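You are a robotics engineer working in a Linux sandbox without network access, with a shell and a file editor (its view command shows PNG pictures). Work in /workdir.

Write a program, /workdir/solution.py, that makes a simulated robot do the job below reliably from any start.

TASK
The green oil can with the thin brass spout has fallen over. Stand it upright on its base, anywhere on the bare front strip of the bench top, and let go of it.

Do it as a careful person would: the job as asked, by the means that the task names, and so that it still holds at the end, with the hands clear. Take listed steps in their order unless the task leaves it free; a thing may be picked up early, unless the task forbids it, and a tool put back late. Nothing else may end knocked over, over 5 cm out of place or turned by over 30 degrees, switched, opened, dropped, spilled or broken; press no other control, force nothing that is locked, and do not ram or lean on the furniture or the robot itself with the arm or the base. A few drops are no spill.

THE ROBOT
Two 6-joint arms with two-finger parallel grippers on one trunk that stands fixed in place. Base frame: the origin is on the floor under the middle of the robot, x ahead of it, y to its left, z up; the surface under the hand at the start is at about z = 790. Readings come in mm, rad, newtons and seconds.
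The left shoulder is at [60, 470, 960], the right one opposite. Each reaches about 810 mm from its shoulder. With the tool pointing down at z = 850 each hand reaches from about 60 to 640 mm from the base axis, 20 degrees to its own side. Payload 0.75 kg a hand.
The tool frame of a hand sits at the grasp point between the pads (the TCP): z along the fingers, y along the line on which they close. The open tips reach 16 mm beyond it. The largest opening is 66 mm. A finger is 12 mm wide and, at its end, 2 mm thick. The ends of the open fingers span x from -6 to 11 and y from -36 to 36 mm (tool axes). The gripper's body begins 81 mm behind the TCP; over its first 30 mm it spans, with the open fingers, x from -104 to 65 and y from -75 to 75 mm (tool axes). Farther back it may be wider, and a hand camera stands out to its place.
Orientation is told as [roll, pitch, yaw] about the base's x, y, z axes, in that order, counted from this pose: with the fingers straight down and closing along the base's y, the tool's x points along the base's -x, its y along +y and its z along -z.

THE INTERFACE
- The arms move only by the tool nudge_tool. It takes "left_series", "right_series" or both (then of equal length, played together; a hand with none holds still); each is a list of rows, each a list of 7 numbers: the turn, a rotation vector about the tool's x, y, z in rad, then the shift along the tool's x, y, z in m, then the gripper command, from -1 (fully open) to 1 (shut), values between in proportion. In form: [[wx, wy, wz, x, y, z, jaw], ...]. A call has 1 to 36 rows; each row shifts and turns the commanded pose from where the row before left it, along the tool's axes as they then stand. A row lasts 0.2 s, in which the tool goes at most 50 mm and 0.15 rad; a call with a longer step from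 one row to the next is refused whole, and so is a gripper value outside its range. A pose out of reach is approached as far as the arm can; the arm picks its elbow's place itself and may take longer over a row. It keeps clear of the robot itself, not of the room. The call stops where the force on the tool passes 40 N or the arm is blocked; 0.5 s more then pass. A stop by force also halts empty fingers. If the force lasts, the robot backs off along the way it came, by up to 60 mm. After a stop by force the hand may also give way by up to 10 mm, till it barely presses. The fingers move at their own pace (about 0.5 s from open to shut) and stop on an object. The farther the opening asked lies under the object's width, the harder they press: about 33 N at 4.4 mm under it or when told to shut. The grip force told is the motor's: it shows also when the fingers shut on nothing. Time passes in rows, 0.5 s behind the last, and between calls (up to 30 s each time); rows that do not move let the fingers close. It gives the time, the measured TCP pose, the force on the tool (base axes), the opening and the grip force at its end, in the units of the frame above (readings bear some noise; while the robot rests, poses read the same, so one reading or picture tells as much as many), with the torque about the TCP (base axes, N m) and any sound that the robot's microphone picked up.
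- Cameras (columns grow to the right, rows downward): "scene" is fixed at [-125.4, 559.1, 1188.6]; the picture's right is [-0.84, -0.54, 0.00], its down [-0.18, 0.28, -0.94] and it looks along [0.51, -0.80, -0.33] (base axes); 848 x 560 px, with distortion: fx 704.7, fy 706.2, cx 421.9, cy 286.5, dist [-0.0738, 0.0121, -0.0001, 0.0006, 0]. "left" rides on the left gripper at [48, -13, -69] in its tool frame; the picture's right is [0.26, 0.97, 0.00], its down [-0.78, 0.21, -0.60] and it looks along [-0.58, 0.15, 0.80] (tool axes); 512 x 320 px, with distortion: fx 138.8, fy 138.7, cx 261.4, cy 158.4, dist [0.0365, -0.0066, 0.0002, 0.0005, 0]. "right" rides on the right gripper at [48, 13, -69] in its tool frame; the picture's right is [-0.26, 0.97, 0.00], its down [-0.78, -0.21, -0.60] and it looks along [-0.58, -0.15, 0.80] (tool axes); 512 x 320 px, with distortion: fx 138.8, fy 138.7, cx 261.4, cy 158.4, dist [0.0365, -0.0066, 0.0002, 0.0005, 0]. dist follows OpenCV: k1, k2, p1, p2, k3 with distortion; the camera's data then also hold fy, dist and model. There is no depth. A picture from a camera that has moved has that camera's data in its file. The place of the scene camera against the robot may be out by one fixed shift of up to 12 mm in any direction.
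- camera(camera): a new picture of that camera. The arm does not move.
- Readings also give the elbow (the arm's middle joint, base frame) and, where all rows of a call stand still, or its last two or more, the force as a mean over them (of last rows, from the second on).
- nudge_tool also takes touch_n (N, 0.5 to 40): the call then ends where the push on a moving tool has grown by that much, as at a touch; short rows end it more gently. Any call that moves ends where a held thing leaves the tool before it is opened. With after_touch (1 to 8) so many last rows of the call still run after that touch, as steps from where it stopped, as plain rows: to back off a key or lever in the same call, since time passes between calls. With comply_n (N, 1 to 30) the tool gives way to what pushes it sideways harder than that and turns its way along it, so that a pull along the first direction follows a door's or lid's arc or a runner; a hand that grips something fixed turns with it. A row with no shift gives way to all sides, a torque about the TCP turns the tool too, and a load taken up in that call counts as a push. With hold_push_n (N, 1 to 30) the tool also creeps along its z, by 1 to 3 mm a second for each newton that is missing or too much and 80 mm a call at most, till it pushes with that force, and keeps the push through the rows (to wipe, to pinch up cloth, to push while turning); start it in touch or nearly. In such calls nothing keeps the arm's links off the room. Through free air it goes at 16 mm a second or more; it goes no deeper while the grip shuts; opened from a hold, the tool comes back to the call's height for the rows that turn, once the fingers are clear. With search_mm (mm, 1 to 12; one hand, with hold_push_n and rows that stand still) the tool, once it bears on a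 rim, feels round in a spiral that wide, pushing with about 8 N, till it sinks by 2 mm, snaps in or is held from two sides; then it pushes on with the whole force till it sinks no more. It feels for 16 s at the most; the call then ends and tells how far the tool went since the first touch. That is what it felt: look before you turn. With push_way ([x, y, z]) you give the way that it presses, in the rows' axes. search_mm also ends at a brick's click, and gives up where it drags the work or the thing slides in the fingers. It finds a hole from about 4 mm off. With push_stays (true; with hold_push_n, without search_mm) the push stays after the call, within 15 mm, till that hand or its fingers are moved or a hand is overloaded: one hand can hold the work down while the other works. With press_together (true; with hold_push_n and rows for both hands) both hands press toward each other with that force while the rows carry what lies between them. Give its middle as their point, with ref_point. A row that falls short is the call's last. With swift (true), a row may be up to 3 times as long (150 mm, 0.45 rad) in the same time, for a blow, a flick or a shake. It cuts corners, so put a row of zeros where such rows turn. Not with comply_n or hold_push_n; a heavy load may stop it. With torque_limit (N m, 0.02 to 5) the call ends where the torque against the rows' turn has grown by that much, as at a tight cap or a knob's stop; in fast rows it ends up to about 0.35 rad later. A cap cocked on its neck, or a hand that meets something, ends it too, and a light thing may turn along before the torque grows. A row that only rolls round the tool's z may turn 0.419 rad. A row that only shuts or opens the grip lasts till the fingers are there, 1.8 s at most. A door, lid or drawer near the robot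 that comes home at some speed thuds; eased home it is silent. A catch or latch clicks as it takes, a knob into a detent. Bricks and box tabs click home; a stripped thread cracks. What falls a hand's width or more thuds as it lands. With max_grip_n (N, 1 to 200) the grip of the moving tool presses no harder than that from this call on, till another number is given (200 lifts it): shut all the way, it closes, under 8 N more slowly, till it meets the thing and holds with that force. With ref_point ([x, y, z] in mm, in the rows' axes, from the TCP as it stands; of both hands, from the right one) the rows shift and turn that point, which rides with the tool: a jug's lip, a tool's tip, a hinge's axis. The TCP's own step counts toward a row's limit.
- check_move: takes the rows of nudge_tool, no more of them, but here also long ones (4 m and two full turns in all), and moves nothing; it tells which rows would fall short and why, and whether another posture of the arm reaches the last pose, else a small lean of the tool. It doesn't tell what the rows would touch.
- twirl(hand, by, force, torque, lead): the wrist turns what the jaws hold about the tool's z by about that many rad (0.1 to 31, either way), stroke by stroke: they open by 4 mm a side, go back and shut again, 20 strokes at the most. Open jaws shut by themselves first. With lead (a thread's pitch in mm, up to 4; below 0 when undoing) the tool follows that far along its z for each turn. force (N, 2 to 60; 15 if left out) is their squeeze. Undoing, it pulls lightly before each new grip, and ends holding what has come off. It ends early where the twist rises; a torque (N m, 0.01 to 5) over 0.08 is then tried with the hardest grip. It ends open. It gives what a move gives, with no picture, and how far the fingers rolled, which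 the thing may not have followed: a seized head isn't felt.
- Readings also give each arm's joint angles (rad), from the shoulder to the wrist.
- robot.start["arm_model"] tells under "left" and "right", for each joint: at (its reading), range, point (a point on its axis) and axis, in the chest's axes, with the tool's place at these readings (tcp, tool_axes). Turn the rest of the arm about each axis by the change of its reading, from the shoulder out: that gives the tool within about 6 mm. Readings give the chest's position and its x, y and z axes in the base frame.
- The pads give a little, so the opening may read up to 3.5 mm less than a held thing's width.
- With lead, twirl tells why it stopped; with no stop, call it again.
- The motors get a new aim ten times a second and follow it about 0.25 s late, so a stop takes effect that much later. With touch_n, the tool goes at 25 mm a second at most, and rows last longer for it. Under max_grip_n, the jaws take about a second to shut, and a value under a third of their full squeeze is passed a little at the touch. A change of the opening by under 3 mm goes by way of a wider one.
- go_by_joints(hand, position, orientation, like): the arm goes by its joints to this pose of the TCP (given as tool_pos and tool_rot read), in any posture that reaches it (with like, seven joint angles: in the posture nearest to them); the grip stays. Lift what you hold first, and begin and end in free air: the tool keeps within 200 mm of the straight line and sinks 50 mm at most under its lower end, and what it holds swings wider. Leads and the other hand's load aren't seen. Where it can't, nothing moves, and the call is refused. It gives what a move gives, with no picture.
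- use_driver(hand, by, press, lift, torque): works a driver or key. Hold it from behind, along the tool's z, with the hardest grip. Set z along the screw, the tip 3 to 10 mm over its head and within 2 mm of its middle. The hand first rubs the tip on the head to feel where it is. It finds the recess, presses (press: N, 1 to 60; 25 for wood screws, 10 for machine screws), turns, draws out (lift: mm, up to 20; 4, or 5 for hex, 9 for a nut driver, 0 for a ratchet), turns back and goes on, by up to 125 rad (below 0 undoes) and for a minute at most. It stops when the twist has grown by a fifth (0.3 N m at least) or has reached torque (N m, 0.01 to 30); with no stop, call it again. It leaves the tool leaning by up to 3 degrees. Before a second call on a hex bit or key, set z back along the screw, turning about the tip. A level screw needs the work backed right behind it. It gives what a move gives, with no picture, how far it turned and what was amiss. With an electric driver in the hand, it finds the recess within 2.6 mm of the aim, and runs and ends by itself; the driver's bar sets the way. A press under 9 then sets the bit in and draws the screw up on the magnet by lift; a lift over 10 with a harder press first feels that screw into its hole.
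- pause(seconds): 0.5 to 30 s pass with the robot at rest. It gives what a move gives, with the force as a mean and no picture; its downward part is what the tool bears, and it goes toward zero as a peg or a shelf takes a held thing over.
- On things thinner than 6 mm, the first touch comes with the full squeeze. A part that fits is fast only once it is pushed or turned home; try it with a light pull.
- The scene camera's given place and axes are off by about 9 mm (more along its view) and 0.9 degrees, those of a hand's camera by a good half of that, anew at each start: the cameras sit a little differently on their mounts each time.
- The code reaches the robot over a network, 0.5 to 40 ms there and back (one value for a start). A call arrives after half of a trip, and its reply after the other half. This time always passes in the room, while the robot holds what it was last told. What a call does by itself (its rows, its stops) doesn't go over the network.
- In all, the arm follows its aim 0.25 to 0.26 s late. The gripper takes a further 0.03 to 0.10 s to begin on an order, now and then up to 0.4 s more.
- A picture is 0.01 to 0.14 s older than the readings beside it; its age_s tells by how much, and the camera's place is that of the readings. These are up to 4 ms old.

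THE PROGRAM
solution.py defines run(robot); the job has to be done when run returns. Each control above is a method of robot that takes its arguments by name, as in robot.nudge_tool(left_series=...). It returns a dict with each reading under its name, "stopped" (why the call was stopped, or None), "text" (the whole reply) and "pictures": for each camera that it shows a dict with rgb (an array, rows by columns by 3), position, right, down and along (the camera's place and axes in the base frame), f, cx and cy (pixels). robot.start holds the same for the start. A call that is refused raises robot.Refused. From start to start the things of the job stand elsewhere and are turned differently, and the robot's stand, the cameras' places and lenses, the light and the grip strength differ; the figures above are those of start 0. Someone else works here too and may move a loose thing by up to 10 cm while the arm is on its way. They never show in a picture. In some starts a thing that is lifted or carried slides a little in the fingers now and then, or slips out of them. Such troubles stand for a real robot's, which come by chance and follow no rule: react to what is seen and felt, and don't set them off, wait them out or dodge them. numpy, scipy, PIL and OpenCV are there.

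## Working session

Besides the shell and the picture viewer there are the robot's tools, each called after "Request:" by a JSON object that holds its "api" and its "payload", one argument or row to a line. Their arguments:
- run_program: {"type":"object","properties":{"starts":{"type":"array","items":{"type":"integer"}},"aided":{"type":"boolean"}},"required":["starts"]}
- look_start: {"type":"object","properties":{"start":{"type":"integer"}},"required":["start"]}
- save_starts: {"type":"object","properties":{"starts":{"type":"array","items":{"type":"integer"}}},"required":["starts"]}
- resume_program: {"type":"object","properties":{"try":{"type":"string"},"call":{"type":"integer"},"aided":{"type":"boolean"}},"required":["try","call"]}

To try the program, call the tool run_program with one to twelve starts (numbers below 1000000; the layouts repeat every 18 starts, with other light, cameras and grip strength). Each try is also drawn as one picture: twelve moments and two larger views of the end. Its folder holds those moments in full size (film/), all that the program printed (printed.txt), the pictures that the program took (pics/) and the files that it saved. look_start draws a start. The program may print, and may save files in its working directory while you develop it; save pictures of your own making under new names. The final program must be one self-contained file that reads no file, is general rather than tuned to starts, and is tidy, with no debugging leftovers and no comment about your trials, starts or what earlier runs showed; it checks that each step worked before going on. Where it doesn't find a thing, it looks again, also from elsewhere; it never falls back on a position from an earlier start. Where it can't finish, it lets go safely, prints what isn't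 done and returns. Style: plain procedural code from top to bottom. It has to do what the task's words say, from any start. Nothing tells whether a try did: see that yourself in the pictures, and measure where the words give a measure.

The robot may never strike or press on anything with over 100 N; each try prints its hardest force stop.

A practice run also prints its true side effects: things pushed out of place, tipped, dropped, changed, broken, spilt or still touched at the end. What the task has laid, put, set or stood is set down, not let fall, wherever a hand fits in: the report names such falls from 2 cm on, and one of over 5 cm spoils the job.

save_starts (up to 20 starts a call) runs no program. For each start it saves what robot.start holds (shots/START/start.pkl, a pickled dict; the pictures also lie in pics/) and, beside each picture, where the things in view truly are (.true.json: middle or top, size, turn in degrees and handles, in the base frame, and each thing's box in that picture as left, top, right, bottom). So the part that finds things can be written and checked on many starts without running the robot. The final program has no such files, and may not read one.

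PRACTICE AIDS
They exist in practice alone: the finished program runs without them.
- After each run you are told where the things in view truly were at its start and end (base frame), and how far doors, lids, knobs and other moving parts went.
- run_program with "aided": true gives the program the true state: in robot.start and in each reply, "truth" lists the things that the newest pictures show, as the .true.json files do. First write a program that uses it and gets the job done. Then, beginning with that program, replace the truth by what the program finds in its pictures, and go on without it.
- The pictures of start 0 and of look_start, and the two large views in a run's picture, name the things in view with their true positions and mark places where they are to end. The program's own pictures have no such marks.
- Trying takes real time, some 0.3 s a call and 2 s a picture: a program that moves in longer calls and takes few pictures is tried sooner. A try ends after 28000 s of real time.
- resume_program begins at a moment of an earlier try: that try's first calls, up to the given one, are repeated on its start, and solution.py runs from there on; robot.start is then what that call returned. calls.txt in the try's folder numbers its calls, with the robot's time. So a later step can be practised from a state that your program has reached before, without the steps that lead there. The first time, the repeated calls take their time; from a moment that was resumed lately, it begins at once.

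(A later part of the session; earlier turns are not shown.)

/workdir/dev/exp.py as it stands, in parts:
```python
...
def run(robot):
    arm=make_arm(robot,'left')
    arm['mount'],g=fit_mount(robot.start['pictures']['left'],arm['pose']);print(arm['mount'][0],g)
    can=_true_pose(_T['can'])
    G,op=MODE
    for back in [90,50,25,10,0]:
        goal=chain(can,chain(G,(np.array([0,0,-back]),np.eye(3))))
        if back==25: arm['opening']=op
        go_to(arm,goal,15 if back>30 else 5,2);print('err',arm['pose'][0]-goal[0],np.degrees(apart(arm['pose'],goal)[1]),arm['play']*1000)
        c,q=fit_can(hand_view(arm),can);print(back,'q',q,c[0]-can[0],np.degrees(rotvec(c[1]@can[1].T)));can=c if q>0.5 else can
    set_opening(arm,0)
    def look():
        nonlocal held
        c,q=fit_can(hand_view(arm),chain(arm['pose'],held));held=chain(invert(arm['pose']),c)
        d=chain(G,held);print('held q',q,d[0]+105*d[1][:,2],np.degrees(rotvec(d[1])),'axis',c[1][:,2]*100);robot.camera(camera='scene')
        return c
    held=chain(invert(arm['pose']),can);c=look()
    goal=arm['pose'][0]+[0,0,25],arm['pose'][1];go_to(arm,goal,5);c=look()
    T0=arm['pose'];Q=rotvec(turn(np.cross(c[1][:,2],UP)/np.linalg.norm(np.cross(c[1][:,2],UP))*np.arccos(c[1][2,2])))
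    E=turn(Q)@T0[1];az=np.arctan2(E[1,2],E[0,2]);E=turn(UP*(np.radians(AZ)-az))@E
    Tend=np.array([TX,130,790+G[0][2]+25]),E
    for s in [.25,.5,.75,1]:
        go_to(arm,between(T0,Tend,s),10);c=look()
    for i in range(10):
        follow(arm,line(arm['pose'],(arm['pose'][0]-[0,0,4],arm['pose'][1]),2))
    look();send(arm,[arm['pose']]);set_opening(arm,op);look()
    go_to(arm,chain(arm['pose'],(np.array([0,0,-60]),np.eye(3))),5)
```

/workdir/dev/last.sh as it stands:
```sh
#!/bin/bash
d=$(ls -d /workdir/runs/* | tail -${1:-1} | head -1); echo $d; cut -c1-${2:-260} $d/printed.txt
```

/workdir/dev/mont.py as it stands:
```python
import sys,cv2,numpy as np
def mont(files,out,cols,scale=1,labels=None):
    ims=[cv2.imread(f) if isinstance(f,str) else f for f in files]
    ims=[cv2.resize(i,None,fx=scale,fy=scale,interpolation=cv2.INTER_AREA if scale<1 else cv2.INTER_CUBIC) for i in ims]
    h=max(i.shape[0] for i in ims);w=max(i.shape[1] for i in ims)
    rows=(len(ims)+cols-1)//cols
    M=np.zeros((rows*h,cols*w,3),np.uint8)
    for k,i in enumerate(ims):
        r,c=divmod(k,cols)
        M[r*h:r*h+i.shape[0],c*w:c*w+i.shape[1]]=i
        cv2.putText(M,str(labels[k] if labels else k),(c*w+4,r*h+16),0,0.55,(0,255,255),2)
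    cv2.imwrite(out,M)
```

Request:
{"api": "run_program", "payload": {
  "starts": [0],
  "aided": true
}}

```text
start 0: the program ran to its end; ended at 55 s after 57 calls; force stops 0; side effects: none; picture: runs/005_start0/film.png
truly, at the start (base frame, mm): oil can middle [292.0, 140.0, 832.0], turned -82.0 degrees; assembly bench front strip top [360.0, -130.0, 790.0], turned -90.0 degrees; marker pen middle [360.0, -90.0, 799.0], turned -90.0 degrees; cap feed button middle [540.0, -195.0, 840.0], slid to -0.0 (shut 0.0, open 4.0); spring feed button middle [540.0, -247.0, 840.0], slid to -0.0 (shut 0.0, open 4.0); test button middle [540.0, -299.0, 840.0], slid to -0.0 (shut 0.0, open 4.0); belt switch middle [603.0, -195.0, 849.0], turned to 0.0 degrees (shut -50.0, open 50.0); reset button middle [540.0, -351.0, 840.0], slid to -0.0 (shut 0.0, open 4.0); air valve middle [603.0, -259.0, 849.0], turned to 90.0 degrees (shut 0.0, open 90.0); main switch middle [603.0, -323.0, 849.0], turned to 90.0 degrees (shut 0.0, open 90.0); emergency stop middle [598.0, -403.0, 862.0], slid to 0.0 (shut 0.0, open 8.0); wide-bore cylinder body middle [547.0, -502.0, 806.0], turned -90.0 degrees; tester guard lid middle [724.0, -320.0, 849.0], turned to -0.0 degrees (shut 0.0, open 100.0); fallen cylinder cap middle [667.0, 238.0, 795.0], turned -70.0 degrees; wide-bore cylinder body middle [603.0, -501.0, 806.0], turned 51.0 degrees; narrow-bore cylinder body middle [546.0, -564.0, 806.0], turned -43.0 degrees
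truly, at the end (base frame, mm): oil can middle [332.0, 39.0, 832.0], turned 1.0 degrees; assembly bench front strip top [360.0, -130.0, 790.0], turned -90.0 degrees; marker pen middle [360.0, -90.0, 799.0], turned -90.0 degrees; cap feed button middle [540.0, -195.0, 840.0], slid to -0.0 (shut 0.0, open 4.0); spring feed button middle [540.0, -247.0, 840.0], slid to -0.0 (shut 0.0, open 4.0); test button middle [540.0, -299.0, 840.0], slid to -0.0 (shut 0.0, open 4.0); belt switch middle [603.0, -195.0, 849.0], turned to 0.0 degrees (shut -50.0, open 50.0); reset button middle [540.0, -351.0, 840.0], slid to -0.0 (shut 0.0, open 4.0); air valve middle [603.0, -259.0, 849.0], turned to 90.0 degrees (shut 0.0, open 90.0); main switch middle [603.0, -323.0, 849.0], turned to 90.0 degrees (shut 0.0, open 90.0); emergency stop middle [598.0, -403.0, 862.0], slid to 0.0 (shut 0.0, open 8.0); wide-bore cylinder body middle [547.0, -502.0, 806.0], turned -90.0 degrees; tester guard lid middle [724.0, -320.0, 849.0], turned to -0.0 degrees (shut 0.0, open 100.0); spring shuttle middle [805.0, 86.0, 810.0], slid to 0.0 (shut 0.0, open 69.0); wide-bore cylinder body middle [603.0, -501.0, 806.0], turned 51.0 degrees; narrow-bore cylinder body middle [546.0, -564.0, 806.0], turned -43.0 degrees
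truly, parts that move: cap feed button slides from 0 (shut) to 4 (open) mm: -0 at the start, -0 to -0 on the way, -0 at the end; spring feed button slides from 0 (shut) to 4 (open) mm: -0 at the start, -0 to -0 on the way, -0 at the end; test button slides from 0 (shut) to 4 (open) mm: -0 at the start, -0 to -0 on the way, -0 at the end; belt switch turns from -50 (shut) to 50 (open) degrees: 0 at the start, 0 to 0 on the way, 0 at the end; reset button slides from 0 (shut) to 4 (open) mm: -0 at the start, -0 to -0 on the way, -0 at the end; air valve turns from 0 (shut) to 90 (open) degrees: 90 at the start, 90 to 90 on the way, 90 at the end; main switch turns from 0 (shut) to 90 (open) degrees: 90 at the start, 90 to 90 on the way, 90 at the end; emergency stop slides from 0 (shut) to 8 (open) mm: 0 at the start, 0 to 0 on the way, 0 at the end

held q 0.2224025974025974 [ -2.8 -16.4 101.6] [22.9 -4.1 -2.8] axis [-10.2 -38.7  91.7]
   t=39.7 n=3 l p=[412.6 129.5 878.3] lag=[ 0.   1.9 -3.2] F=[-0.2, -1.7, 2.2] w=3.4/33.2 q=[  24.   29.  111.   91.   56. -136.]   ([315.0, 105.0, 886.0], -1.0, 42, 863.0)
   t=40.8 n=3 l p=[413.  129.4 874.8] lag=[-0.5  2.1 -4.6] F=[-0.3, -0.9, 3.6] w=3.4/32.5 q=[  24.   29.  111.   91.   56. -137.]   ([315.0, 105.0, 882.0], -1.0, 42, 860.0)
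   t=42.0 n=3 l p=[414.1 129.8 873.9] lag=[-1.5  1.7 -7.6] F=[-1.8, -0.3, 4.8] w=3.2/32.5 q=[  24.   30.  111.   92.   56. -137.]   ([317.0, 105.0, 883.0], -1.0, 41, 859.0)
   t=43.1 n=3 l p=[415.7 130.4 871.9] lag=[-2.7  0.9 -9.1] F=[-3.8, 4.5, 6.7] w=3.2/32.6 q=[  24.   30.  111.   92.   56. -137.]   ([319.0, 105.0, 884.0], -1.0, 41, 857.0)
   t=44.2 n=3 l p=[417.  129.8 870.3] lag=[ -3.7   1.4 -11.2] F=[-2.1, 1.6, 9.1] w=3.2/33.1 q=[  24.   31.  111.   93.   56. -138.]   ([321.0, 105.0, 884.0], -1.0, 41, 856.0)
   t=45.3 n=3 l p=[418.6 129.1 868.5] lag=[ -3.6   1.5 -11.9] F=[-5.0, 2.8, 9.7] w=3.4/32.8 q=[  24.   31.  111.   95.   57. -138.]   ([323.0, 104.0, 885.0], -1.0, 42, 854.0)
   t=46.5 n=3 l p=[420.4 128.4 866.5] lag=[ -3.4   1.6 -12.3] F=[-0.8, 2.9, 8.9] w=3.5/32.9 q=[  24.   32.  111.   96.   57. -139.]   ([325.0, 103.0, 885.0], -1.0, 43, 852.0)
   t=47.6 n=3 l p=[421.8 128.  864.8] lag=[ -3.2   1.5 -13.2] F=[-3.1, 2.7, 10.4] w=3.7/33.1 q=[  24.   32.  111.   97.   57. -139.]   ([327.0, 101.0, 885.0], -1.0, 44, 851.0)
   t=48.7 n=3 l p=[423.1 126.7 862.9] lag=[ -2.9   2.4 -14. ] F=[-3.6, 1.8, 10.6] w=3.7/33.0 q=[  24.   33.  111.   98.   57. -140.]   ([329.0, 97.0, 884.0], 0.0, 46, 849.0)
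   t=49.8 n=3 l p=[424.9 126.  860.9] lag=[ -2.1   2.5 -14. ] F=[-6.7, 4.6, 11.3] w=3.8/33.1 q=[  24.   33.  111.  100.   57. -140.]   ([332.0, 94.0, 883.0], 1.0, 48, 847.0)
held q 0.2308035714285714 [ -1.5 -23.8 103.8] [35.3 -1.9 -2.8] axis [  2.4 -52.2  85.3]
   t=50.7 n=1 l p=[423.5 124.4 862.2] lag=[ 1.4  1.6 -1.3] F=[-0.3, 0.0, 2.3] w=3.4/33.0 q=[  24.   33.  111.  100.   58. -139.]   ([330.0, 91.0, 881.0], 2.0, 49, 849.0)
   t=51.8 n=3 l p=[423.7 124.3 862.4] lag=[ 1.2  1.7 -1.5] F=[-2.4, 0.1, 0.8] w=16.4/0.0 q=[  24.   33.  111.  100.   58. -140.]   ([332.0, 39.0, 832.0], 1.0, 91, 818.0)
held q 0.0 [ -1.5 -23.8 103.8] [35.3 -1.9 -2.8] axis [  2.6 -51.5  85.7]
   t=55.0 n=13 l p=[420.4 179.6 883.2] lag=[0.  1.9 7.7] F=[10.7, -5.1, -9.8] w=16.4/0.1 q=[  16.   28.  117.   93.   63. -139.]   ([332.0, 39.0, 832.0], 1.0, 91, 818.0)
```

```bash
cd /workdir/dev; ./last.sh | head -48
```

```text
/workdir/runs/005_start0
[ 2.2 -1.3  1.6] 0.8888888888888888
   t=9.2 n=39 l p=[288.7  34.2 893.6] lag=[-1.2 -1.7 13.1] F=[6.8, -21.1, -3.3] w=66.0/0.1 q=[ 73.  35.  75. -28.  77. -93.]   ([292.0, 140.0, 832.0], -82.0, 91, 818.0)
   t=10.1 n=2 l p=[288.2  32.9 899.5] lag=[-0.9 -1.7 14.5] F=[5.4, -15.2, -4.4] w=66.0/0.1 q=[ 73.  34.  75. -28.  77. -93.]   ([292.0, 140.0, 832.0], -82.0, 91, 818.0)
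err [-0.5  0.2 -1.5] 0.4135001742272956 [[ 2.6 16.   6.1  2.   4.   2. ]
 [ 3.  16.   8.   0.2  3.8  2.8]]
90 q 0.8638870431893688 [-3.1  7.5 -8. ] [-4.1  3.   1.4]
   t=11.6 n=4 l p=[306.4  49.3 869.6] lag=[ 0.7 -1.5 12.1] F=[5.7, -19.4, -4.3] w=66.0/0.1 q=[ 69.  32.  83. -25.  67. -92.]   ([292.0, 140.0, 832.0], -82.0, 91, 818.0)
   t=12.5 n=2 l p=[306.7  50.3 864.5] lag=[-1.1  1.4 -7.2] F=[-3.2, 3.8, 4.6] w=66.0/0.1 q=[ 69.  33.  83. -25.  67. -93.]   ([292.0, 140.0, 832.0], -82.0, 91, 818.0)
   t=13.4 n=2 l p=[306.8  49.7 865.2] lag=[-1.2 -2.3  8.6] F=[5.9, -12.5, -3.3] w=66.0/0.0 q=[ 69.  33.  83. -25.  67. -93.]   ([292.0, 140.0, 832.0], -82.0, 91, 818.0)
   t=14.3 n=2 l p=[306.4  49.2 865.8] lag=[-1.3 -4.2 13. ] F=[0.3, 1.9, -7.4] w=66.0/0.0 q=[ 69.  33.  83. -25.  67. -92.]   ([292.0, 140.0, 832.0], -82.0, 91, 818.0)
err [-0.  -0.1 -1.8] 0.22562567521988774 [[ 2.6 16.   5.3  8.   4.   2. ]
 [ 4.  16.   8.   0.2  5.4  2.8]]
50 q 0.7218205574912891 [ 1.5 -1.6  3.1] [ 2.  -1.5 -1.1]
   t=16.2 n=6 l p=[316.4  52.6 841.2] lag=[-0.9  2.7 -7.3] F=[0.2, -3.8, 4.8] w=15.7/0.1 q=[ 69.  36.  83. -28.  65. -92.]   ([292.0, 140.0, 832.0], -82.0, 91, 818.0)
   t=17.1 n=2 l p=[315.5  51.3 843.8] lag=[-1.5 -3.5  8.6] F=[-1.2, 6.4, -5.3] w=15.7/0.0 q=[ 69.  36.  83. -28.  66. -92.]   ([292.0, 140.0, 832.0], -82.0, 91, 818.0)
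err [ 0.6 -0.7  0.7] 0.316446895788774 [[ 2.6 13.1  5.3  8.   4.   2. ]
 [ 4.  16.   8.   0.   1.6  2.8]]
25 q 0.6077551020408163 [ 0.5  0.3 -0.2] [-0.1  0.4  0. ]
   t=18.8 n=5 l p=[322.7  56.  829.5] lag=[-0.9  2.8 -7.2] F=[-0.6, -3.1, 6.3] w=15.7/0.1 q=[ 67.  37.  84. -28.  63. -92.]   ([292.0, 140.0, 832.0], -82.0, 91, 818.0)
err [ 1.4  1.1 -0.5] 0.3210511785313803 [[ 2.6 13.1  5.3  8.   4.   2. ]
 [ 4.  16.   8.   0.   0.   2.8]]
10 q 0.47523809523809524 [0.5 0.3 0.2] [-0.8 -0.3  0.2]
   t=20.1 n=3 l p=[325.2  59.6 818.2] lag=[-0.   0.  -4.6] F=[-6.8, 13.6, 4.3] w=15.7/0.1 q=[ 67.  38.  84. -28.  63. -92.]   ([292.0, 140.0, 832.0], -82.0, 91, 818.0)
   t=21.0 n=2 l p=[326.2  56.  818.1] lag=[-1.2 -3.5  9.8] F=[4.5, -9.8, -5.1] w=15.7/0.2 q=[ 67.  38.  84. -28.  62. -92.]   ([292.0, 140.0, 832.0], -82.0, 91, 818.0)
   t=21.9 n=2 l p=[325.1  57.8 818.3] lag=[-1.4 -3.  12.6] F=[3.7, -6.5, -6.9] w=15.7/0.0 q=[ 67.  38.  84. -29.  62. -92.]   ([292.0, 140.0, 832.0], -82.0, 91, 818.0)
   t=22.8 n=2 l p=[325.   57.4 820.6] lag=[-1.3 -3.7 12.9] F=[6.4, -15.5, -7.4] w=15.7/0.0 q=[ 67.  38.  84. -29.  62. -92.]   ([292.0, 140.0, 832.0], -82.0, 91, 818.0)
err [-0.2  0.8 -0.3] 0.29710146968105716 [[ 2.6 13.1  5.3  8.   4.   2. ]
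 [ 4.  16.   8.   0.   0.   2.8]]
0 q 0.3418831168831169 [ 0.9 -0.4  1.3] [-0.4 -0.9 -0.4]
   t=24.3 n=3 l p=[324.9  57.9 821.8] lag=[-1.2 -4.2 11.7] F=[5.8, -13.4, -0.5] w=3.4/33.3 q=[ 67.  37.  85. -29.  62. -92.]   ([292.0, 142.0, 831.0], -82.0, 91, 819.0)
held q 0.43377630121816163 [  0.8  -1.2 104.1] [ 1.5  0.2 -1. ] axis [-99.  -13.9  -0.7]
   t=26.1 n=6 l p=[323.   58.1 839.3] lag=[ 0.6 -5.8 21. ] F=[1.4, -1.3, -13.5] w=3.4/32.6 q=[ 67.  36.  83. -28.  65. -93.]   ([289.0, 142.0, 843.0], -82.0, 91, 836.0)
   t=27.3 n=3 l p=[325.7  57.5 846.9] lag=[ 2.1 -1.4 19. ] F=[4.0, -12.4, -11.5] w=3.4/32.8 q=[ 67.  35.  83. -28.  65. -94.]   ([292.0, 142.0, 849.0], -82.0, 91, 844.0)
held q 0.545766590389016 [  0.8  -5.8 104.4] [0.4 0.8 4.8] axis [-98.7 -16.    1.4]
   t=29.6 n=8 l p=[348.3  76.1 862.7] lag=[ 1.1 -1.2 12.8] F=[11.4, -16.1, -5.4] w=3.2/32.9 q=[ 55.  28.  89.  -4.  54. -97.]   ([291.0, 147.0, 849.0], -65.0, 72, 855.0)
   t=30.5 n=2 l p=[349.1  74.2 859.1] lag=[-0.1  0.2 -6.3] F=[-9.9, 12.6, 3.1] w=3.2/32.6 q=[ 55.  28.  89.  -3.  54. -97.]   ([290.0, 144.0, 849.0], -64.0, 73, 851.0)
held q 0.3449134199134199 [  0.4  -2.5 104.1] [2.4 0.2 1.1] axis [-87.  -37.9  31.6]
   t=32.8 n=8 l p=[371.9  91.9 871.4] lag=[-0.   1.3  7.1] F=[13.0, -13.2, -2.3] w=3.1/32.7 q=[  43.   25.   96.   27.   48. -109.]   ([290.0, 133.0, 847.0], -43.0, 72, 860.0)
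   t=33.8 n=2 l p=[370.   94.1 867.3] lag=[-1.9  3.6 -9.3] F=[-2.4, 0.2, 5.2] w=3.1/32.6 q=[  43.   25.   96.   27.   48. -109.]   ([287.0, 134.0, 843.0], -43.0, 76, 856.0)
held q 0.13942642723130527 [ -1.7  -2.8 105.1] [15.1 -1.7 -4.8] axis [-70.7 -53.2  46.6]
   t=36.1 n=8 l p=[392.6 112.9 875.8] lag=[-2.9  1.6 -7.2] F=[1.0, -0.9, 5.2] w=3.1/32.8 q=[  32.   25.  104.   60.   48. -125.]   ([295.0, 118.0, 859.0], -21.0, 64, 862.0)
held q 0.18701298701298702 [ -2.1 -14.  103. ] [28.4 -2.3 -4.8] axis [-43.7 -64.9  62.3]
   t=38.4 n=8 l p=[413.3 129.  883.7] lag=[-0.5  2.3 -3.8] F=[0.6, -1.9, 2.8] w=3.4/33.1 q=[  24.   28.  111.   90.   56. -135.]   ([315.0, 104.0, 891.0], -1.0, 42, 869.0)
held q 0.2224025974025974 [ -2.8 -16.4 101.6] [22.9 -4.1 -2.8] axis [-10.2 -38.7  91.7]
   t=39.7 n=3 l p=[412.6 129.5 878.3] lag=[ 0.   1.9 -3.2] F=[-0.2, -1.7, 2.2] w=3.4/33.2 q=[  24.   29.  111.   91.   56. -136.]   ([315.0, 105.0, 886.0], -1.0, 42, 863.0)
   t=40.8 n=3 l p=[413.  129.4 874.8] lag=[-0.5  2.1 -4.6] F=[-0.3, -0.9, 3.6] w=3.4/32.5 q=[  24.   29.  111.   91.   56. -137.]   ([315.0, 105.0, 882.0], -1.0, 42, 860.0)
   t=42.0 n=3 l p=[414.1 129.8 873.9] lag=[-1.5  1.7 -7.6] F=[-1.8, -0.3, 4.8] w=3.2/32.5 q=[  24.   30.  111.   92.   56. -137.]   ([317.0, 105.0, 883.0], -1.0, 41, 859.0)
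```

View /workdir/runs/005_start0/film.png

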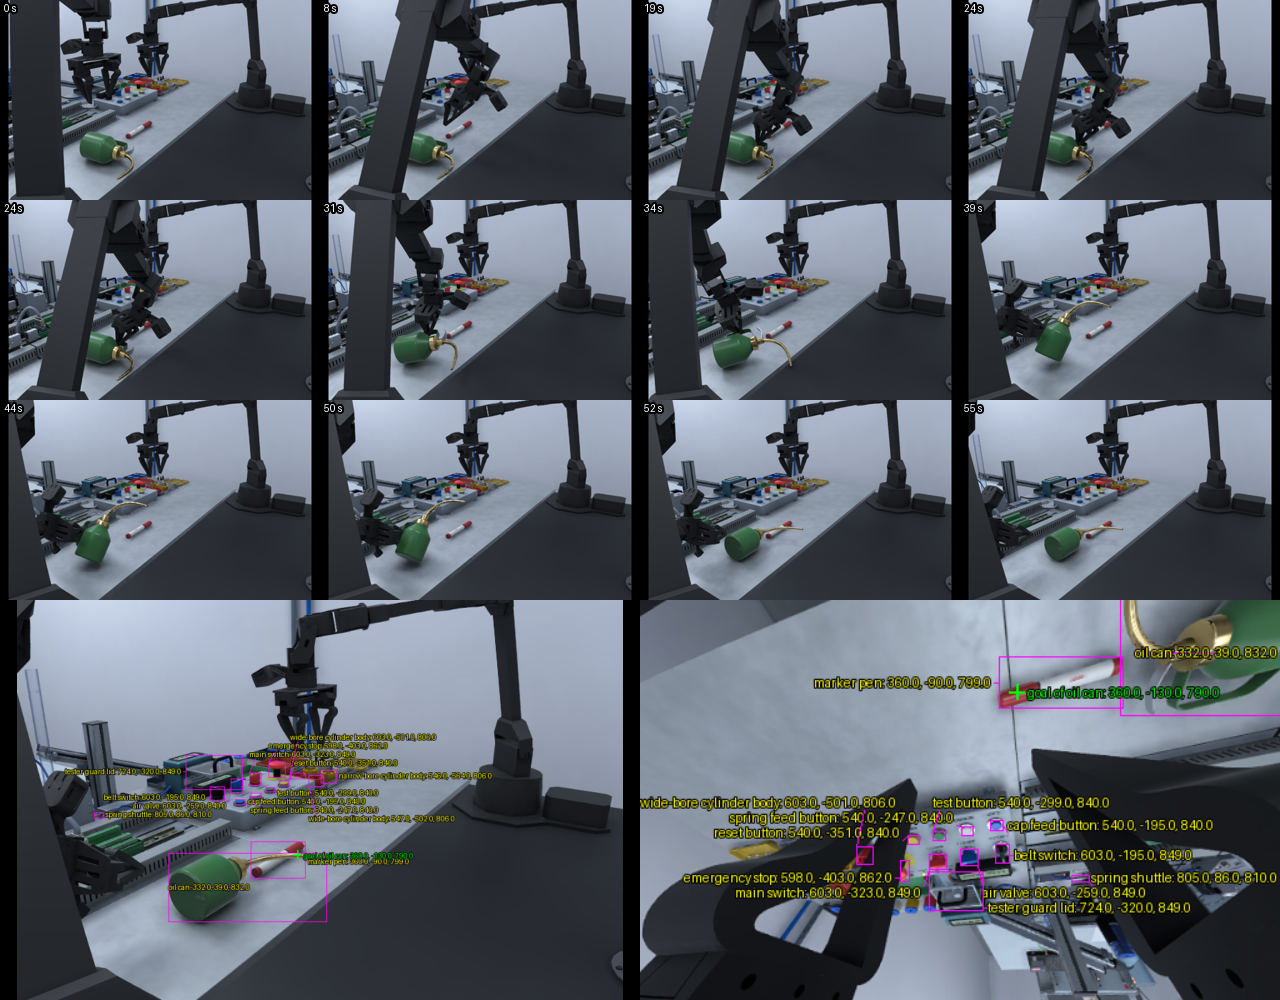

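```bash
cd /workdir/dev; cat > pics.py <<'E'
import sys,glob,os
from mont import *
d=sorted(glob.glob('/workdir/runs/*'))[-1] if len(sys.argv)<2 or sys.argv[1]=='-' else glob.glob(f'/workdir/runs/{sys.argv[1]}*')[0]
pat=sys.argv[2] if len(sys.argv)>2 else 'left'
f=sorted(glob.glob(d+f'/pics/*{pat}.png'))
if len(sys.argv)>3: f=eval('f['+sys.argv[3]+']')
mont(f,'/workdir/dev/m.png',4 if len(f)>6 else 3,(0.75 if len(f)>6 else 1) if pat!='scene' else 0.5,[os.path.basename(x)[:3] for x in f])
E
python3 pics.py - left 1:
```

```text
(no output)
```

View /workdir/dev/m.png

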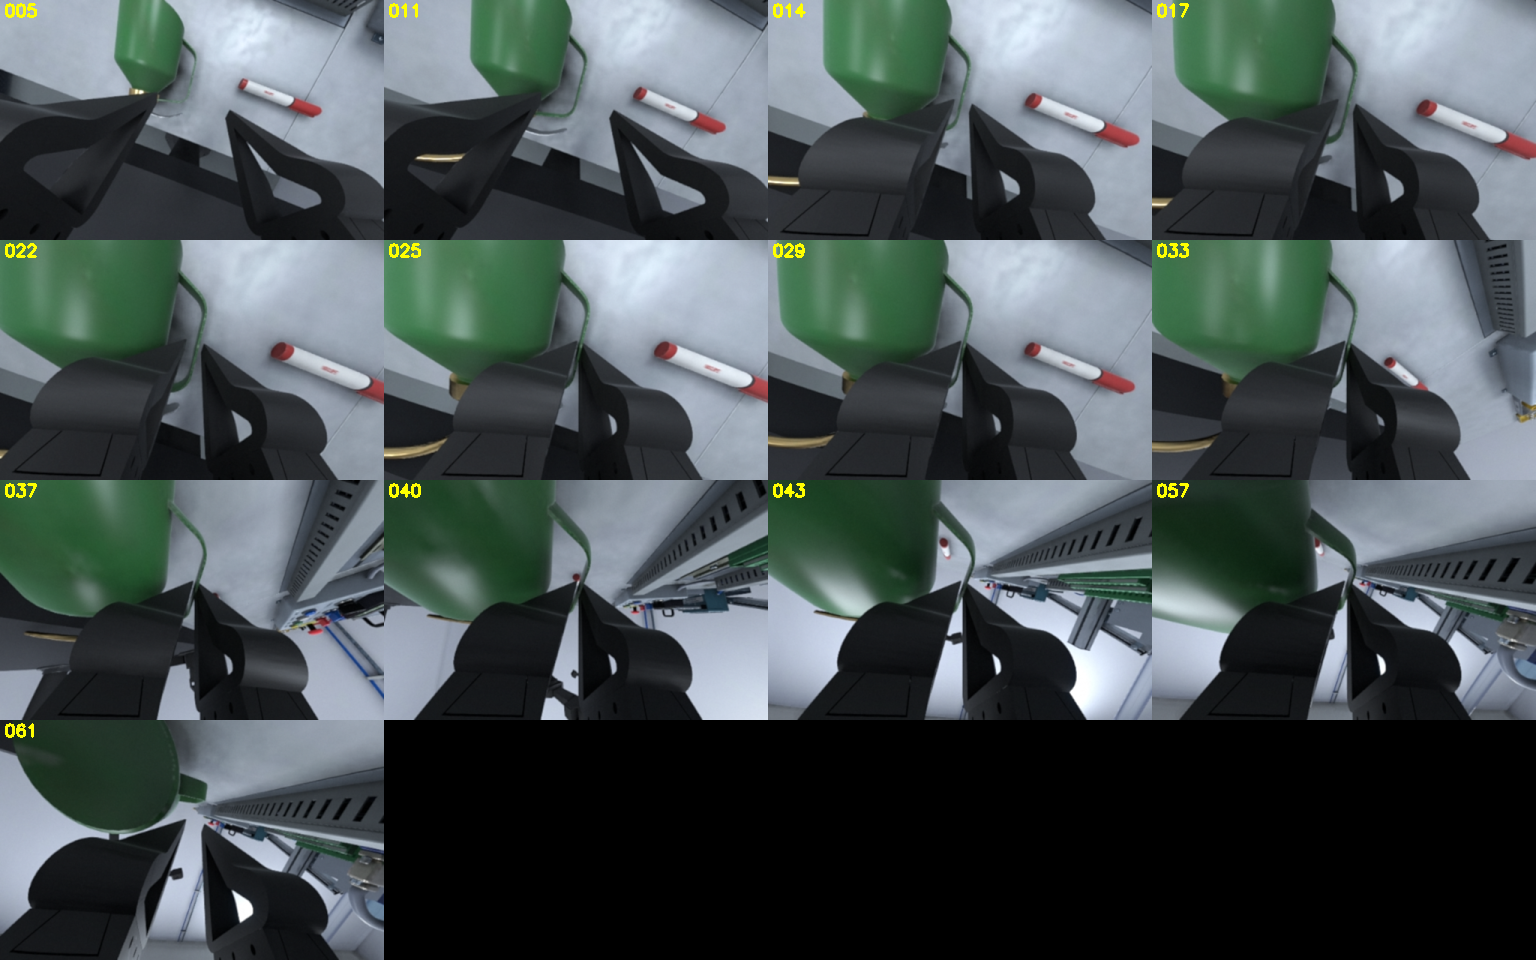

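```bash
cd /workdir/dev; sed -i 's/goal=arm\[.pose.\]\[0\]+\[0,0,25\],/goal=arm["pose"][0]+[0,0,LIFT],/; s/790+G\[0\]\[2\]+25\]/790+G[0][2]+30]/' exp.py; cat p1_vision.py p2_motion.py hook.py exp.py > ../solution.py; echo "MODE=(collar_grasp(133,5,5),58);AZ=-70;TX=360;LIFT=50" >> ../solution.py
```

```text
(no output)
```

Request:
{"api": "run_program", "payload": {
  "starts": [0],
  "aided": true
}}

```text
start 0: the program ran to its end; ended at 38 s after 45 calls; force stops 0; side effects: none; picture: runs/006_start0/film.png
truly, at the start (base frame, mm): oil can middle [292.0, 140.0, 832.0], turned -82.0 degrees; assembly bench front strip top [360.0, -130.0, 790.0], turned -90.0 degrees; marker pen middle [360.0, -90.0, 799.0], turned -90.0 degrees; cap feed button middle [540.0, -195.0, 840.0], slid to -0.0 (shut 0.0, open 4.0); spring feed button middle [540.0, -247.0, 840.0], slid to -0.0 (shut 0.0, open 4.0); test button middle [540.0, -299.0, 840.0], slid to -0.0 (shut 0.0, open 4.0); belt switch middle [603.0, -195.0, 849.0], turned to 0.0 degrees (shut -50.0, open 50.0); reset button middle [540.0, -351.0, 840.0], slid to -0.0 (shut 0.0, open 4.0); air valve middle [603.0, -259.0, 849.0], turned to 90.0 degrees (shut 0.0, open 90.0); main switch middle [603.0, -323.0, 849.0], turned to 90.0 degrees (shut 0.0, open 90.0); emergency stop middle [598.0, -403.0, 862.0], slid to 0.0 (shut 0.0, open 8.0); wide-bore cylinder body middle [547.0, -502.0, 806.0], turned -90.0 degrees; tester guard lid middle [724.0, -320.0, 849.0], turned to -0.0 degrees (shut 0.0, open 100.0); fallen cylinder cap middle [667.0, 238.0, 795.0], turned -70.0 degrees; wide-bore cylinder body middle [603.0, -501.0, 806.0], turned 51.0 degrees; narrow-bore cylinder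 body middle [546.0, -564.0, 806.0], turned -43.0 degrees
truly, at the end (base frame, mm): oil can middle [288.0, 132.0, 832.0], turned -90.0 degrees; assembly bench front strip top [360.0, -130.0, 790.0], turned -90.0 degrees; marker pen middle [360.0, -90.0, 799.0], turned -90.0 degrees; cap feed button middle [540.0, -195.0, 840.0], slid to -0.0 (shut 0.0, open 4.0); spring feed button middle [540.0, -247.0, 840.0], slid to -0.0 (shut 0.0, open 4.0); test button middle [540.0, -299.0, 840.0], slid to -0.0 (shut 0.0, open 4.0); belt switch middle [603.0, -195.0, 849.0], turned to 0.0 degrees (shut -50.0, open 50.0); reset button middle [540.0, -351.0, 840.0], slid to -0.0 (shut 0.0, open 4.0); air valve middle [603.0, -259.0, 849.0], turned to 90.0 degrees (shut 0.0, open 90.0); main switch middle [603.0, -323.0, 849.0], turned to 90.0 degrees (shut 0.0, open 90.0); emergency stop middle [598.0, -403.0, 862.0], slid to 0.0 (shut 0.0, open 8.0); wide-bore cylinder body middle [547.0, -502.0, 806.0], turned -90.0 degrees; tester guard lid middle [724.0, -320.0, 849.0], turned to -0.0 degrees (shut 0.0, open 100.0); wide-bore cylinder body middle [603.0, -501.0, 806.0], turned 51.0 degrees; narrow-bore cylinder body middle [546.0, -564.0, 806.0], turned -43.0 degrees
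truly, parts that move: cap feed button slides from 0 (shut) to 4 (open) mm: -0 at the start, -0 to -0 on the way, -0 at the end; spring feed button slides from 0 (shut) to 4 (open) mm: -0 at the start, -0 to -0 on the way, -0 at the end; test button slides from 0 (shut) to 4 (open) mm: -0 at the start, -0 to -0 on the way, -0 at the end; belt switch turns from -50 (shut) to 50 (open) degrees: 0 at the start, 0 to 0 on the way, 0 at the end; reset button slides from 0 (shut) to 4 (open) mm: -0 at the start, -0 to -0 on the way, -0 at the end; air valve turns from 0 (shut) to 90 (open) degrees: 90 at the start, 90 to 90 on the way, 90 at the end; main switch turns from 0 (shut) to 90 (open) degrees: 90 at the start, 90 to 90 on the way, 90 at the end; emergency stop slides from 0 (shut) to 8 (open) mm: 0 at the start, 0 to 0 on the way, 0 at the end
0.0/20.4 q=[ 34.  23. 136. 141.  71.  14.]   ([288.0, 132.0, 832.0], -90.0, 91, 818.0)
held q 0.0 [  8.4 -17.   99.4] [12.1  5.8 -8.1] axis [ -1.  -18.9  98.2]
   t=22.5 n=3 l p=[359.8 126.1 922.7] lag=[ 1.9  1.9 -4.7] F=[-7.1, 5.2, 6.8] w=0.0/19.6 q=[ 34.  23. 136. 141.  71.  13.]   ([288.0, 132.0, 832.0], -90.0, 91, 818.0)
   t=23.6 n=3 l p=[360.8 125.  919.9] lag=[ 2.7  1.8 -3.8] F=[-6.7, 4.8, 8.7] w=0.0/20.3 q=[ 34.  25. 135. 141.  72.  12.]   ([288.0, 132.0, 832.0], -90.0, 91, 818.0)
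   t=24.7 n=3 l p=[363.8 124.7 917. ] lag=[ 1.   1.2 -3.5] F=[-5.6, 5.2, 8.9] w=0.0/20.0 q=[ 34.  25. 135. 142.  73.  12.]   ([288.0, 132.0, 832.0], -90.0, 91, 818.0)
   t=25.8 n=3 l p=[366.  124.3 915.2] lag=[ 1.2  1.1 -3.9] F=[-7.3, 4.5, 6.8] w=0.0/19.9 q=[ 34.  26. 135. 142.  74.  11.]   ([288.0, 132.0, 832.0], -90.0, 91, 818.0)
   t=26.9 n=3 l p=[367.2 123.  912.1] lag=[ 1.6  1.5 -2.8] F=[-5.8, 4.3, 8.2] w=0.0/20.0 q=[ 34.  27. 134. 142.  74.  10.]   ([288.0, 132.0, 832.0], -90.0, 91, 818.0)
   t=28.1 n=3 l p=[369.1 121.8 910.3] lag=[ 1.2  1.6 -4. ] F=[-7.3, 2.8, 8.8] w=0.0/20.5 q=[ 34.  28. 133. 142.  74.  10.]   ([288.0, 132.0, 832.0], -90.0, 91, 818.0)
   t=29.2 n=3 l p=[370.2 120.9 907.8] lag=[ 2.   1.3 -3.5] F=[-6.9, 3.9, 7.6] w=0.0/20.4 q=[ 34.  29. 133. 143.  75.   9.]   ([288.0, 132.0, 832.0], -90.0, 91, 818.0)
   t=30.3 n=3 l p=[371.7 119.9 905.4] lag=[ 1.6  1.5 -3.9] F=[-7.2, 4.7, 8.2] w=0.0/20.2 q=[ 34.  30. 133. 143.  75.   9.]   ([288.0, 132.0, 832.0], -90.0, 91, 818.0)
   t=31.4 n=3 l p=[373.6 119.1 905.9] lag=[ 1.   1.4 -6.9] F=[-10.1, 7.0, 15.8] w=0.0/20.8 q=[ 34.  30. 132. 143.  76.   9.]   ([288.0, 132.0, 832.0], -90.0, 91, 818.0)
   t=32.6 n=3 l p=[375.2 118.4 907.2] lag=[  0.9   1.2 -10.5] F=[-12.2, 11.2, 23.1] w=0.0/20.3 q=[ 34.  30. 131. 143.  77.   9.]   ([288.0, 132.0, 832.0], -90.0, 91, 818.0)
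held q 0.0 [  8.4 -17.   99.4] [12.1  5.8 -8.1] axis [ -7.3 -14.3  98.7]
   t=33.4 n=1 l p=[376.  118.5 907.3] lag=[-0.8 -0.1 -0.1] F=[-1.7, 6.1, 2.1] w=0.0/20.5 q=[ 34.  30. 131. 143.  77.   9.]   ([288.0, 132.0, 832.0], -90.0, 91, 818.0)
   t=34.9 n=3 l p=[374.3 116.7 907.5] lag=[ 0.9  1.7 -0.3] F=[-0.9, 1.2, -1.3] w=58.3/0.0 q=[ 34.  30. 131. 143.  77.   9.]   ([288.0, 132.0, 832.0], -90.0, 91, 818.0)
held q 0.0835725677830941 [ 11.4 -11.5  97.8] [ 4.1 12.7 -3.9] axis [10.2 -6.7 99.3]
   t=38.4 n=14 l p=[354.  170.6 907.4] lag=[-0.6  4.3  3. ] F=[5.7, -6.1, -9.4] w=58.3/0.1 q=[ 26.  28. 141. 136.  83.   6.]   ([288.0, 132.0, 832.0], -90.0, 91, 818.0)
```

```bash
cd /workdir/dev; ./last.sh | grep -v '^ \[' | head -44; python3 pics.py - left 1:; cp $(ls -d ../runs/* | tail -1)/film.png film.png
```

```text
/workdir/runs/006_start0
[ 2.2 -1.3  1.6] 0.8888888888888888
   t=2.5 n=9 l p=[269.4 160.8 905.8] lag=[0.4 0.8 3.4] F=[8.3, -10.4, -2.7] w=66.0/0.1 q=[ 49.  -4. 134.  36.  21.  28.]   ([292.0, 140.0, 832.0], -82.0, 91, 818.0)
err [-0.1  1.   0.2] 0.14033611462755222 [[ 3.  16.   5.1  0.2  4.   2. ]
90 q 0.8464237516869096 [ 4.   3.1 -0.5] [-1.2  0.   0.2]
   t=3.9 n=4 l p=[280.3 141.7 871.8] lag=[ 0.9 -1.6 -3.7] F=[-7.1, 8.0, 4.5] w=66.0/0.0 q=[ 50.   4. 133.  54.  16.  10.]   ([292.0, 140.0, 832.0], -82.0, 91, 818.0)
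err [-0.3 -0.3  0. ] 0.1552828220654403 [[ 3.  14.6  5.1  3.7  4.   2. ]
50 q 0.8871323529411764 [ 1.  -0.1 -0.3] [ 0.5  0.6 -0.4]
   t=5.7 n=6 l p=[286.3 127.6 852.8] lag=[ 0.1 -1.  -4.5] F=[-4.7, 10.1, 5.8] w=58.0/0.1 q=[ 50.  10. 130.  61.  15.   3.]   ([292.0, 140.0, 832.0], -82.0, 91, 818.0)
err [-0.  -1.1  0.6] 0.1833508458566271 [[ 3.  13.9  5.1  1.4  4.   2. ]
25 q 0.7751190476190476 [ 0.7  0.2 -0.1] [ 1.8 -0.1  0.1]
   t=7.4 n=5 l p=[289.1 120.5 839.4] lag=[-0.  -1.6 -4.6] F=[-5.2, 9.0, 4.2] w=58.0/0.1 q=[ 51.  13. 128.  56.  14.   8.]   ([292.0, 140.0, 832.0], -82.0, 91, 818.0)
err [-0.4  0.4 -0.1] 0.2940743197250641 [[ 3.  13.8  5.1  1.4  4.   1.7]
10 q 0.7456814719324975 [-0.4  0.6  0.3] [-2.4 -0.3 -0. ]
   t=8.6 n=3 l p=[292.1 115.  831.6] lag=[-2.3  4.6 -8.6] F=[1.4, 0.5, 3.9] w=58.0/0.0 q=[ 51.  15. 129.  77.  13. -12.]   ([292.0, 140.0, 832.0], -82.0, 91, 818.0)
err [ 1.3 -0.6  0.3] 0.1433949601323107 [[ 3.  12.8  5.1  4.   4.   1.7]
0 q 0.63622816399287 [0.2 0.2 0.3] [3.6 0.5 0.2]
   t=10.0 n=3 l p=[291.9 115.3 831.2] lag=[-2.1  4.3 -8.2] F=[0.3, 0.1, 2.5] w=39.0/33.3 q=[ 51.  15. 128.  76.  12. -12.]   ([293.0, 139.0, 834.0], -82.0, 93, 813.0)
held q 0.6136904761904762 [  1.   -1.3 105.5] [ 2.   1.1 -4.7] axis [-98.8 -14.3  -5.6]
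   t=13.0 n=11 l p=[291.4 116.7 879. ] lag=[ 2.3 -3.4  9.2] F=[-1.5, -2.2, -9.6] w=0.0/19.9 q=[ 51.   7. 127.  44.  18.  21.]   ([288.0, 131.0, 832.0], -90.0, 91, 818.0)
held q 0.0 [  1.   -1.3 105.5] [ 2.   1.1 -4.7] axis [-98.8 -14.5  -5.4]
   t=13.7 n=7 l p=[291.8 117.2 878.7] lag=[0. 0. 0.] F=[1.5, 0.7, 0.4] w=0.0/20.4 q=[ 51.   7. 127.  44.  18.  21.] stopped in row 1 (left hand): the held thing left the tool; the commanded pose is now the measured one  ([288.0, 132.0, 832.0], -90.0, 91, 818.0
held q 0.0 [  8.4 -17.   99.4] [12.1  5.8 -8.1] axis [-95.4 -18.4 -23.6]
   t=17.1 n=13 l p=[324.6 122.2 901.2] lag=[-0.4  2.5 -5.8] F=[0.0, -2.3, 6.4] w=0.0/20.6 q=[ 34.  14. 131. 106.  45.  -4.]   ([288.0, 132.0, 832.0], -90.0, 91, 818.0)
held q 0.0 [  8.4 -17.   99.4] [12.1  5.8 -8.1] axis [-69.6 -48.5  52.9]
   t=19.2 n=8 l p=[343.8 126.6 912.8] lag=[-0.6  2.5 -5.7] F=[1.1, -1.8, 6.2] w=0.0/20.5 q=[ 32.  19. 134. 123.  59.   3.]   ([288.0, 132.0, 832.0], -90.0, 91, 818.0)
held q 0.0 [  8.4 -17.   99.4] [12.1  5.8 -8.1] axis [-36.6 -41.2  83.5]
   t=21.2 n=7 l p=[358.5 127.6 924.2] lag=[-1.4  2.6 -6.6] F=[3.4, -1.0, 7.0] w=0.0/20.4 q=[ 34.  23. 136. 141.  71.  14.]   ([288.0, 132.0, 832.0], -90.0, 91, 818.0)
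held q 0.0 [  8.4 -17.   99.4] [12.1  5.8 -8.1] axis [ -1.  -18.9  98.2]
   t=22.5 n=3 l p=[359.8 126.1 922.7] lag=[ 1.9  1.9 -4.7] F=[-7.1, 5.2, 6.8] w=0.0/19.6 q=[ 34.  23. 136. 141.  71.  13.]   ([288.0, 132.0, 832.0], -90.0, 91, 818.0)
   t=23.6 n=3 l p=[360.8 125.  919.9] lag=[ 2.7  1.8 -3.8] F=[-6.7, 4.8, 8.7] w=0.0/20.3 q=[ 34.  25. 135. 141.  72.  12.]   ([288.0, 132.0, 832.0], -90.0, 91, 818.0)
   t=24.7 n=3 l p=[363.8 124.7 917. ] lag=[ 1.   1.2 -3.5] F=[-5.6, 5.2, 8.9] w=0.0/20.0 q=[ 34.  25. 135. 142.  73.  12.]   ([288.0, 132.0, 832.0], -90.0, 91, 818.0)
   t=25.8 n=3 l p=[366.  124.3 915.2] lag=[ 1.2  1.1 -3.9] F=[-7.3, 4.5, 6.8] w=0.0/19.9 q=[ 34.  26. 135. 142.  74.  11.]   ([288.0, 132.0, 832.0], -90.0, 91, 818.0)
   t=26.9 n=3 l p=[367.2 123.  912.1] lag=[ 1.6  1.5 -2.8] F=[-5.8, 4.3, 8.2] w=0.0/20.0 q=[ 34.  27. 134. 142.  74.  10.]   ([288.0, 132.0, 832.0], -90.0, 91, 818.0)
   t=28.1 n=3 l p=[369.1 121.8 910.3] lag=[ 1.2  1.6 -4. ] F=[-7.3, 2.8, 8.8] w=0.0/20.5 q=[ 34.  28. 133. 142.  74.  10.]   ([288.0, 132.0, 832.0], -90.0, 91, 818.0)
   t=29.2 n=3 l p=[370.2 120.9 907.8] lag=[ 2.   1.3 -3.5] F=[-6.9, 3.9, 7.6] w=0.0/20.4 q=[ 34.  29. 133. 143.  75.   9.]   ([288.0, 132.0, 832.0], -90.0, 91, 818.0)
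   t=30.3 n=3 l p=[371.7 119.9 905.4] lag=[ 1.6  1.5 -3.9] F=[-7.2, 4.7, 8.2] w=0.0/20.2 q=[ 34.  30. 133. 143.  75.   9.]   ([288.0, 132.0, 832.0], -90.0, 91, 818.0)
   t=31.4 n=3 l p=[373.6 119.1 905.9] lag=[ 1.   1.4 -6.9] F=[-10.1, 7.0, 15.8] w=0.0/20.8 q=[ 34.  30. 132. 143.  76.   9.]   ([288.0, 132.0, 832.0], -90.0, 91, 818.0)
   t=32.6 n=3 l p=[375.2 118.4 907.2] lag=[  0.9   1.2 -10.5] F=[-12.2, 11.2, 23.1] w=0.0/20.3 q=[ 34.  30. 131. 143.  77.   9.]   ([288.0, 132.0, 832.0], -90.0, 91, 818.0)
held q 0.0 [  8.4 -17.   99.4] [12.1  5.8 -8.1] axis [ -7.3 -14.3  98.7]
   t=33.4 n=1 l p=[376.  118.5 907.3] lag=[-0.8 -0.1 -0.1] F=[-1.7, 6.1, 2.1] w=0.0/20.5 q=[ 34.  30. 131. 143.  77.   9.]   ([288.0, 132.0, 832.0], -90.0, 91, 818.0)
   t=34.9 n=3 l p=[374.3 116.7 907.5] lag=[ 0.9  1.7 -0.3] F=[-0.9, 1.2, -1.3] w=58.3/0.0 q=[ 34.  30. 131. 143.  77.   9.]   ([288.0, 132.0, 832.0], -90.0, 91, 818.0)
held q 0.0835725677830941 [ 11.4 -11.5  97.8] [ 4.1 12.7 -3.9] axis [10.2 -6.7 99.3]
   t=38.4 n=14 l p=[354.  170.6 907.4] lag=[-0.6  4.3  3. ] F=[5.7, -6.1, -9.4] w=58.3/0.1 q=[ 26.  28. 141. 136.  83.   6.]   ([288.0, 132.0, 832.0], -90.0, 91, 818.0)
```

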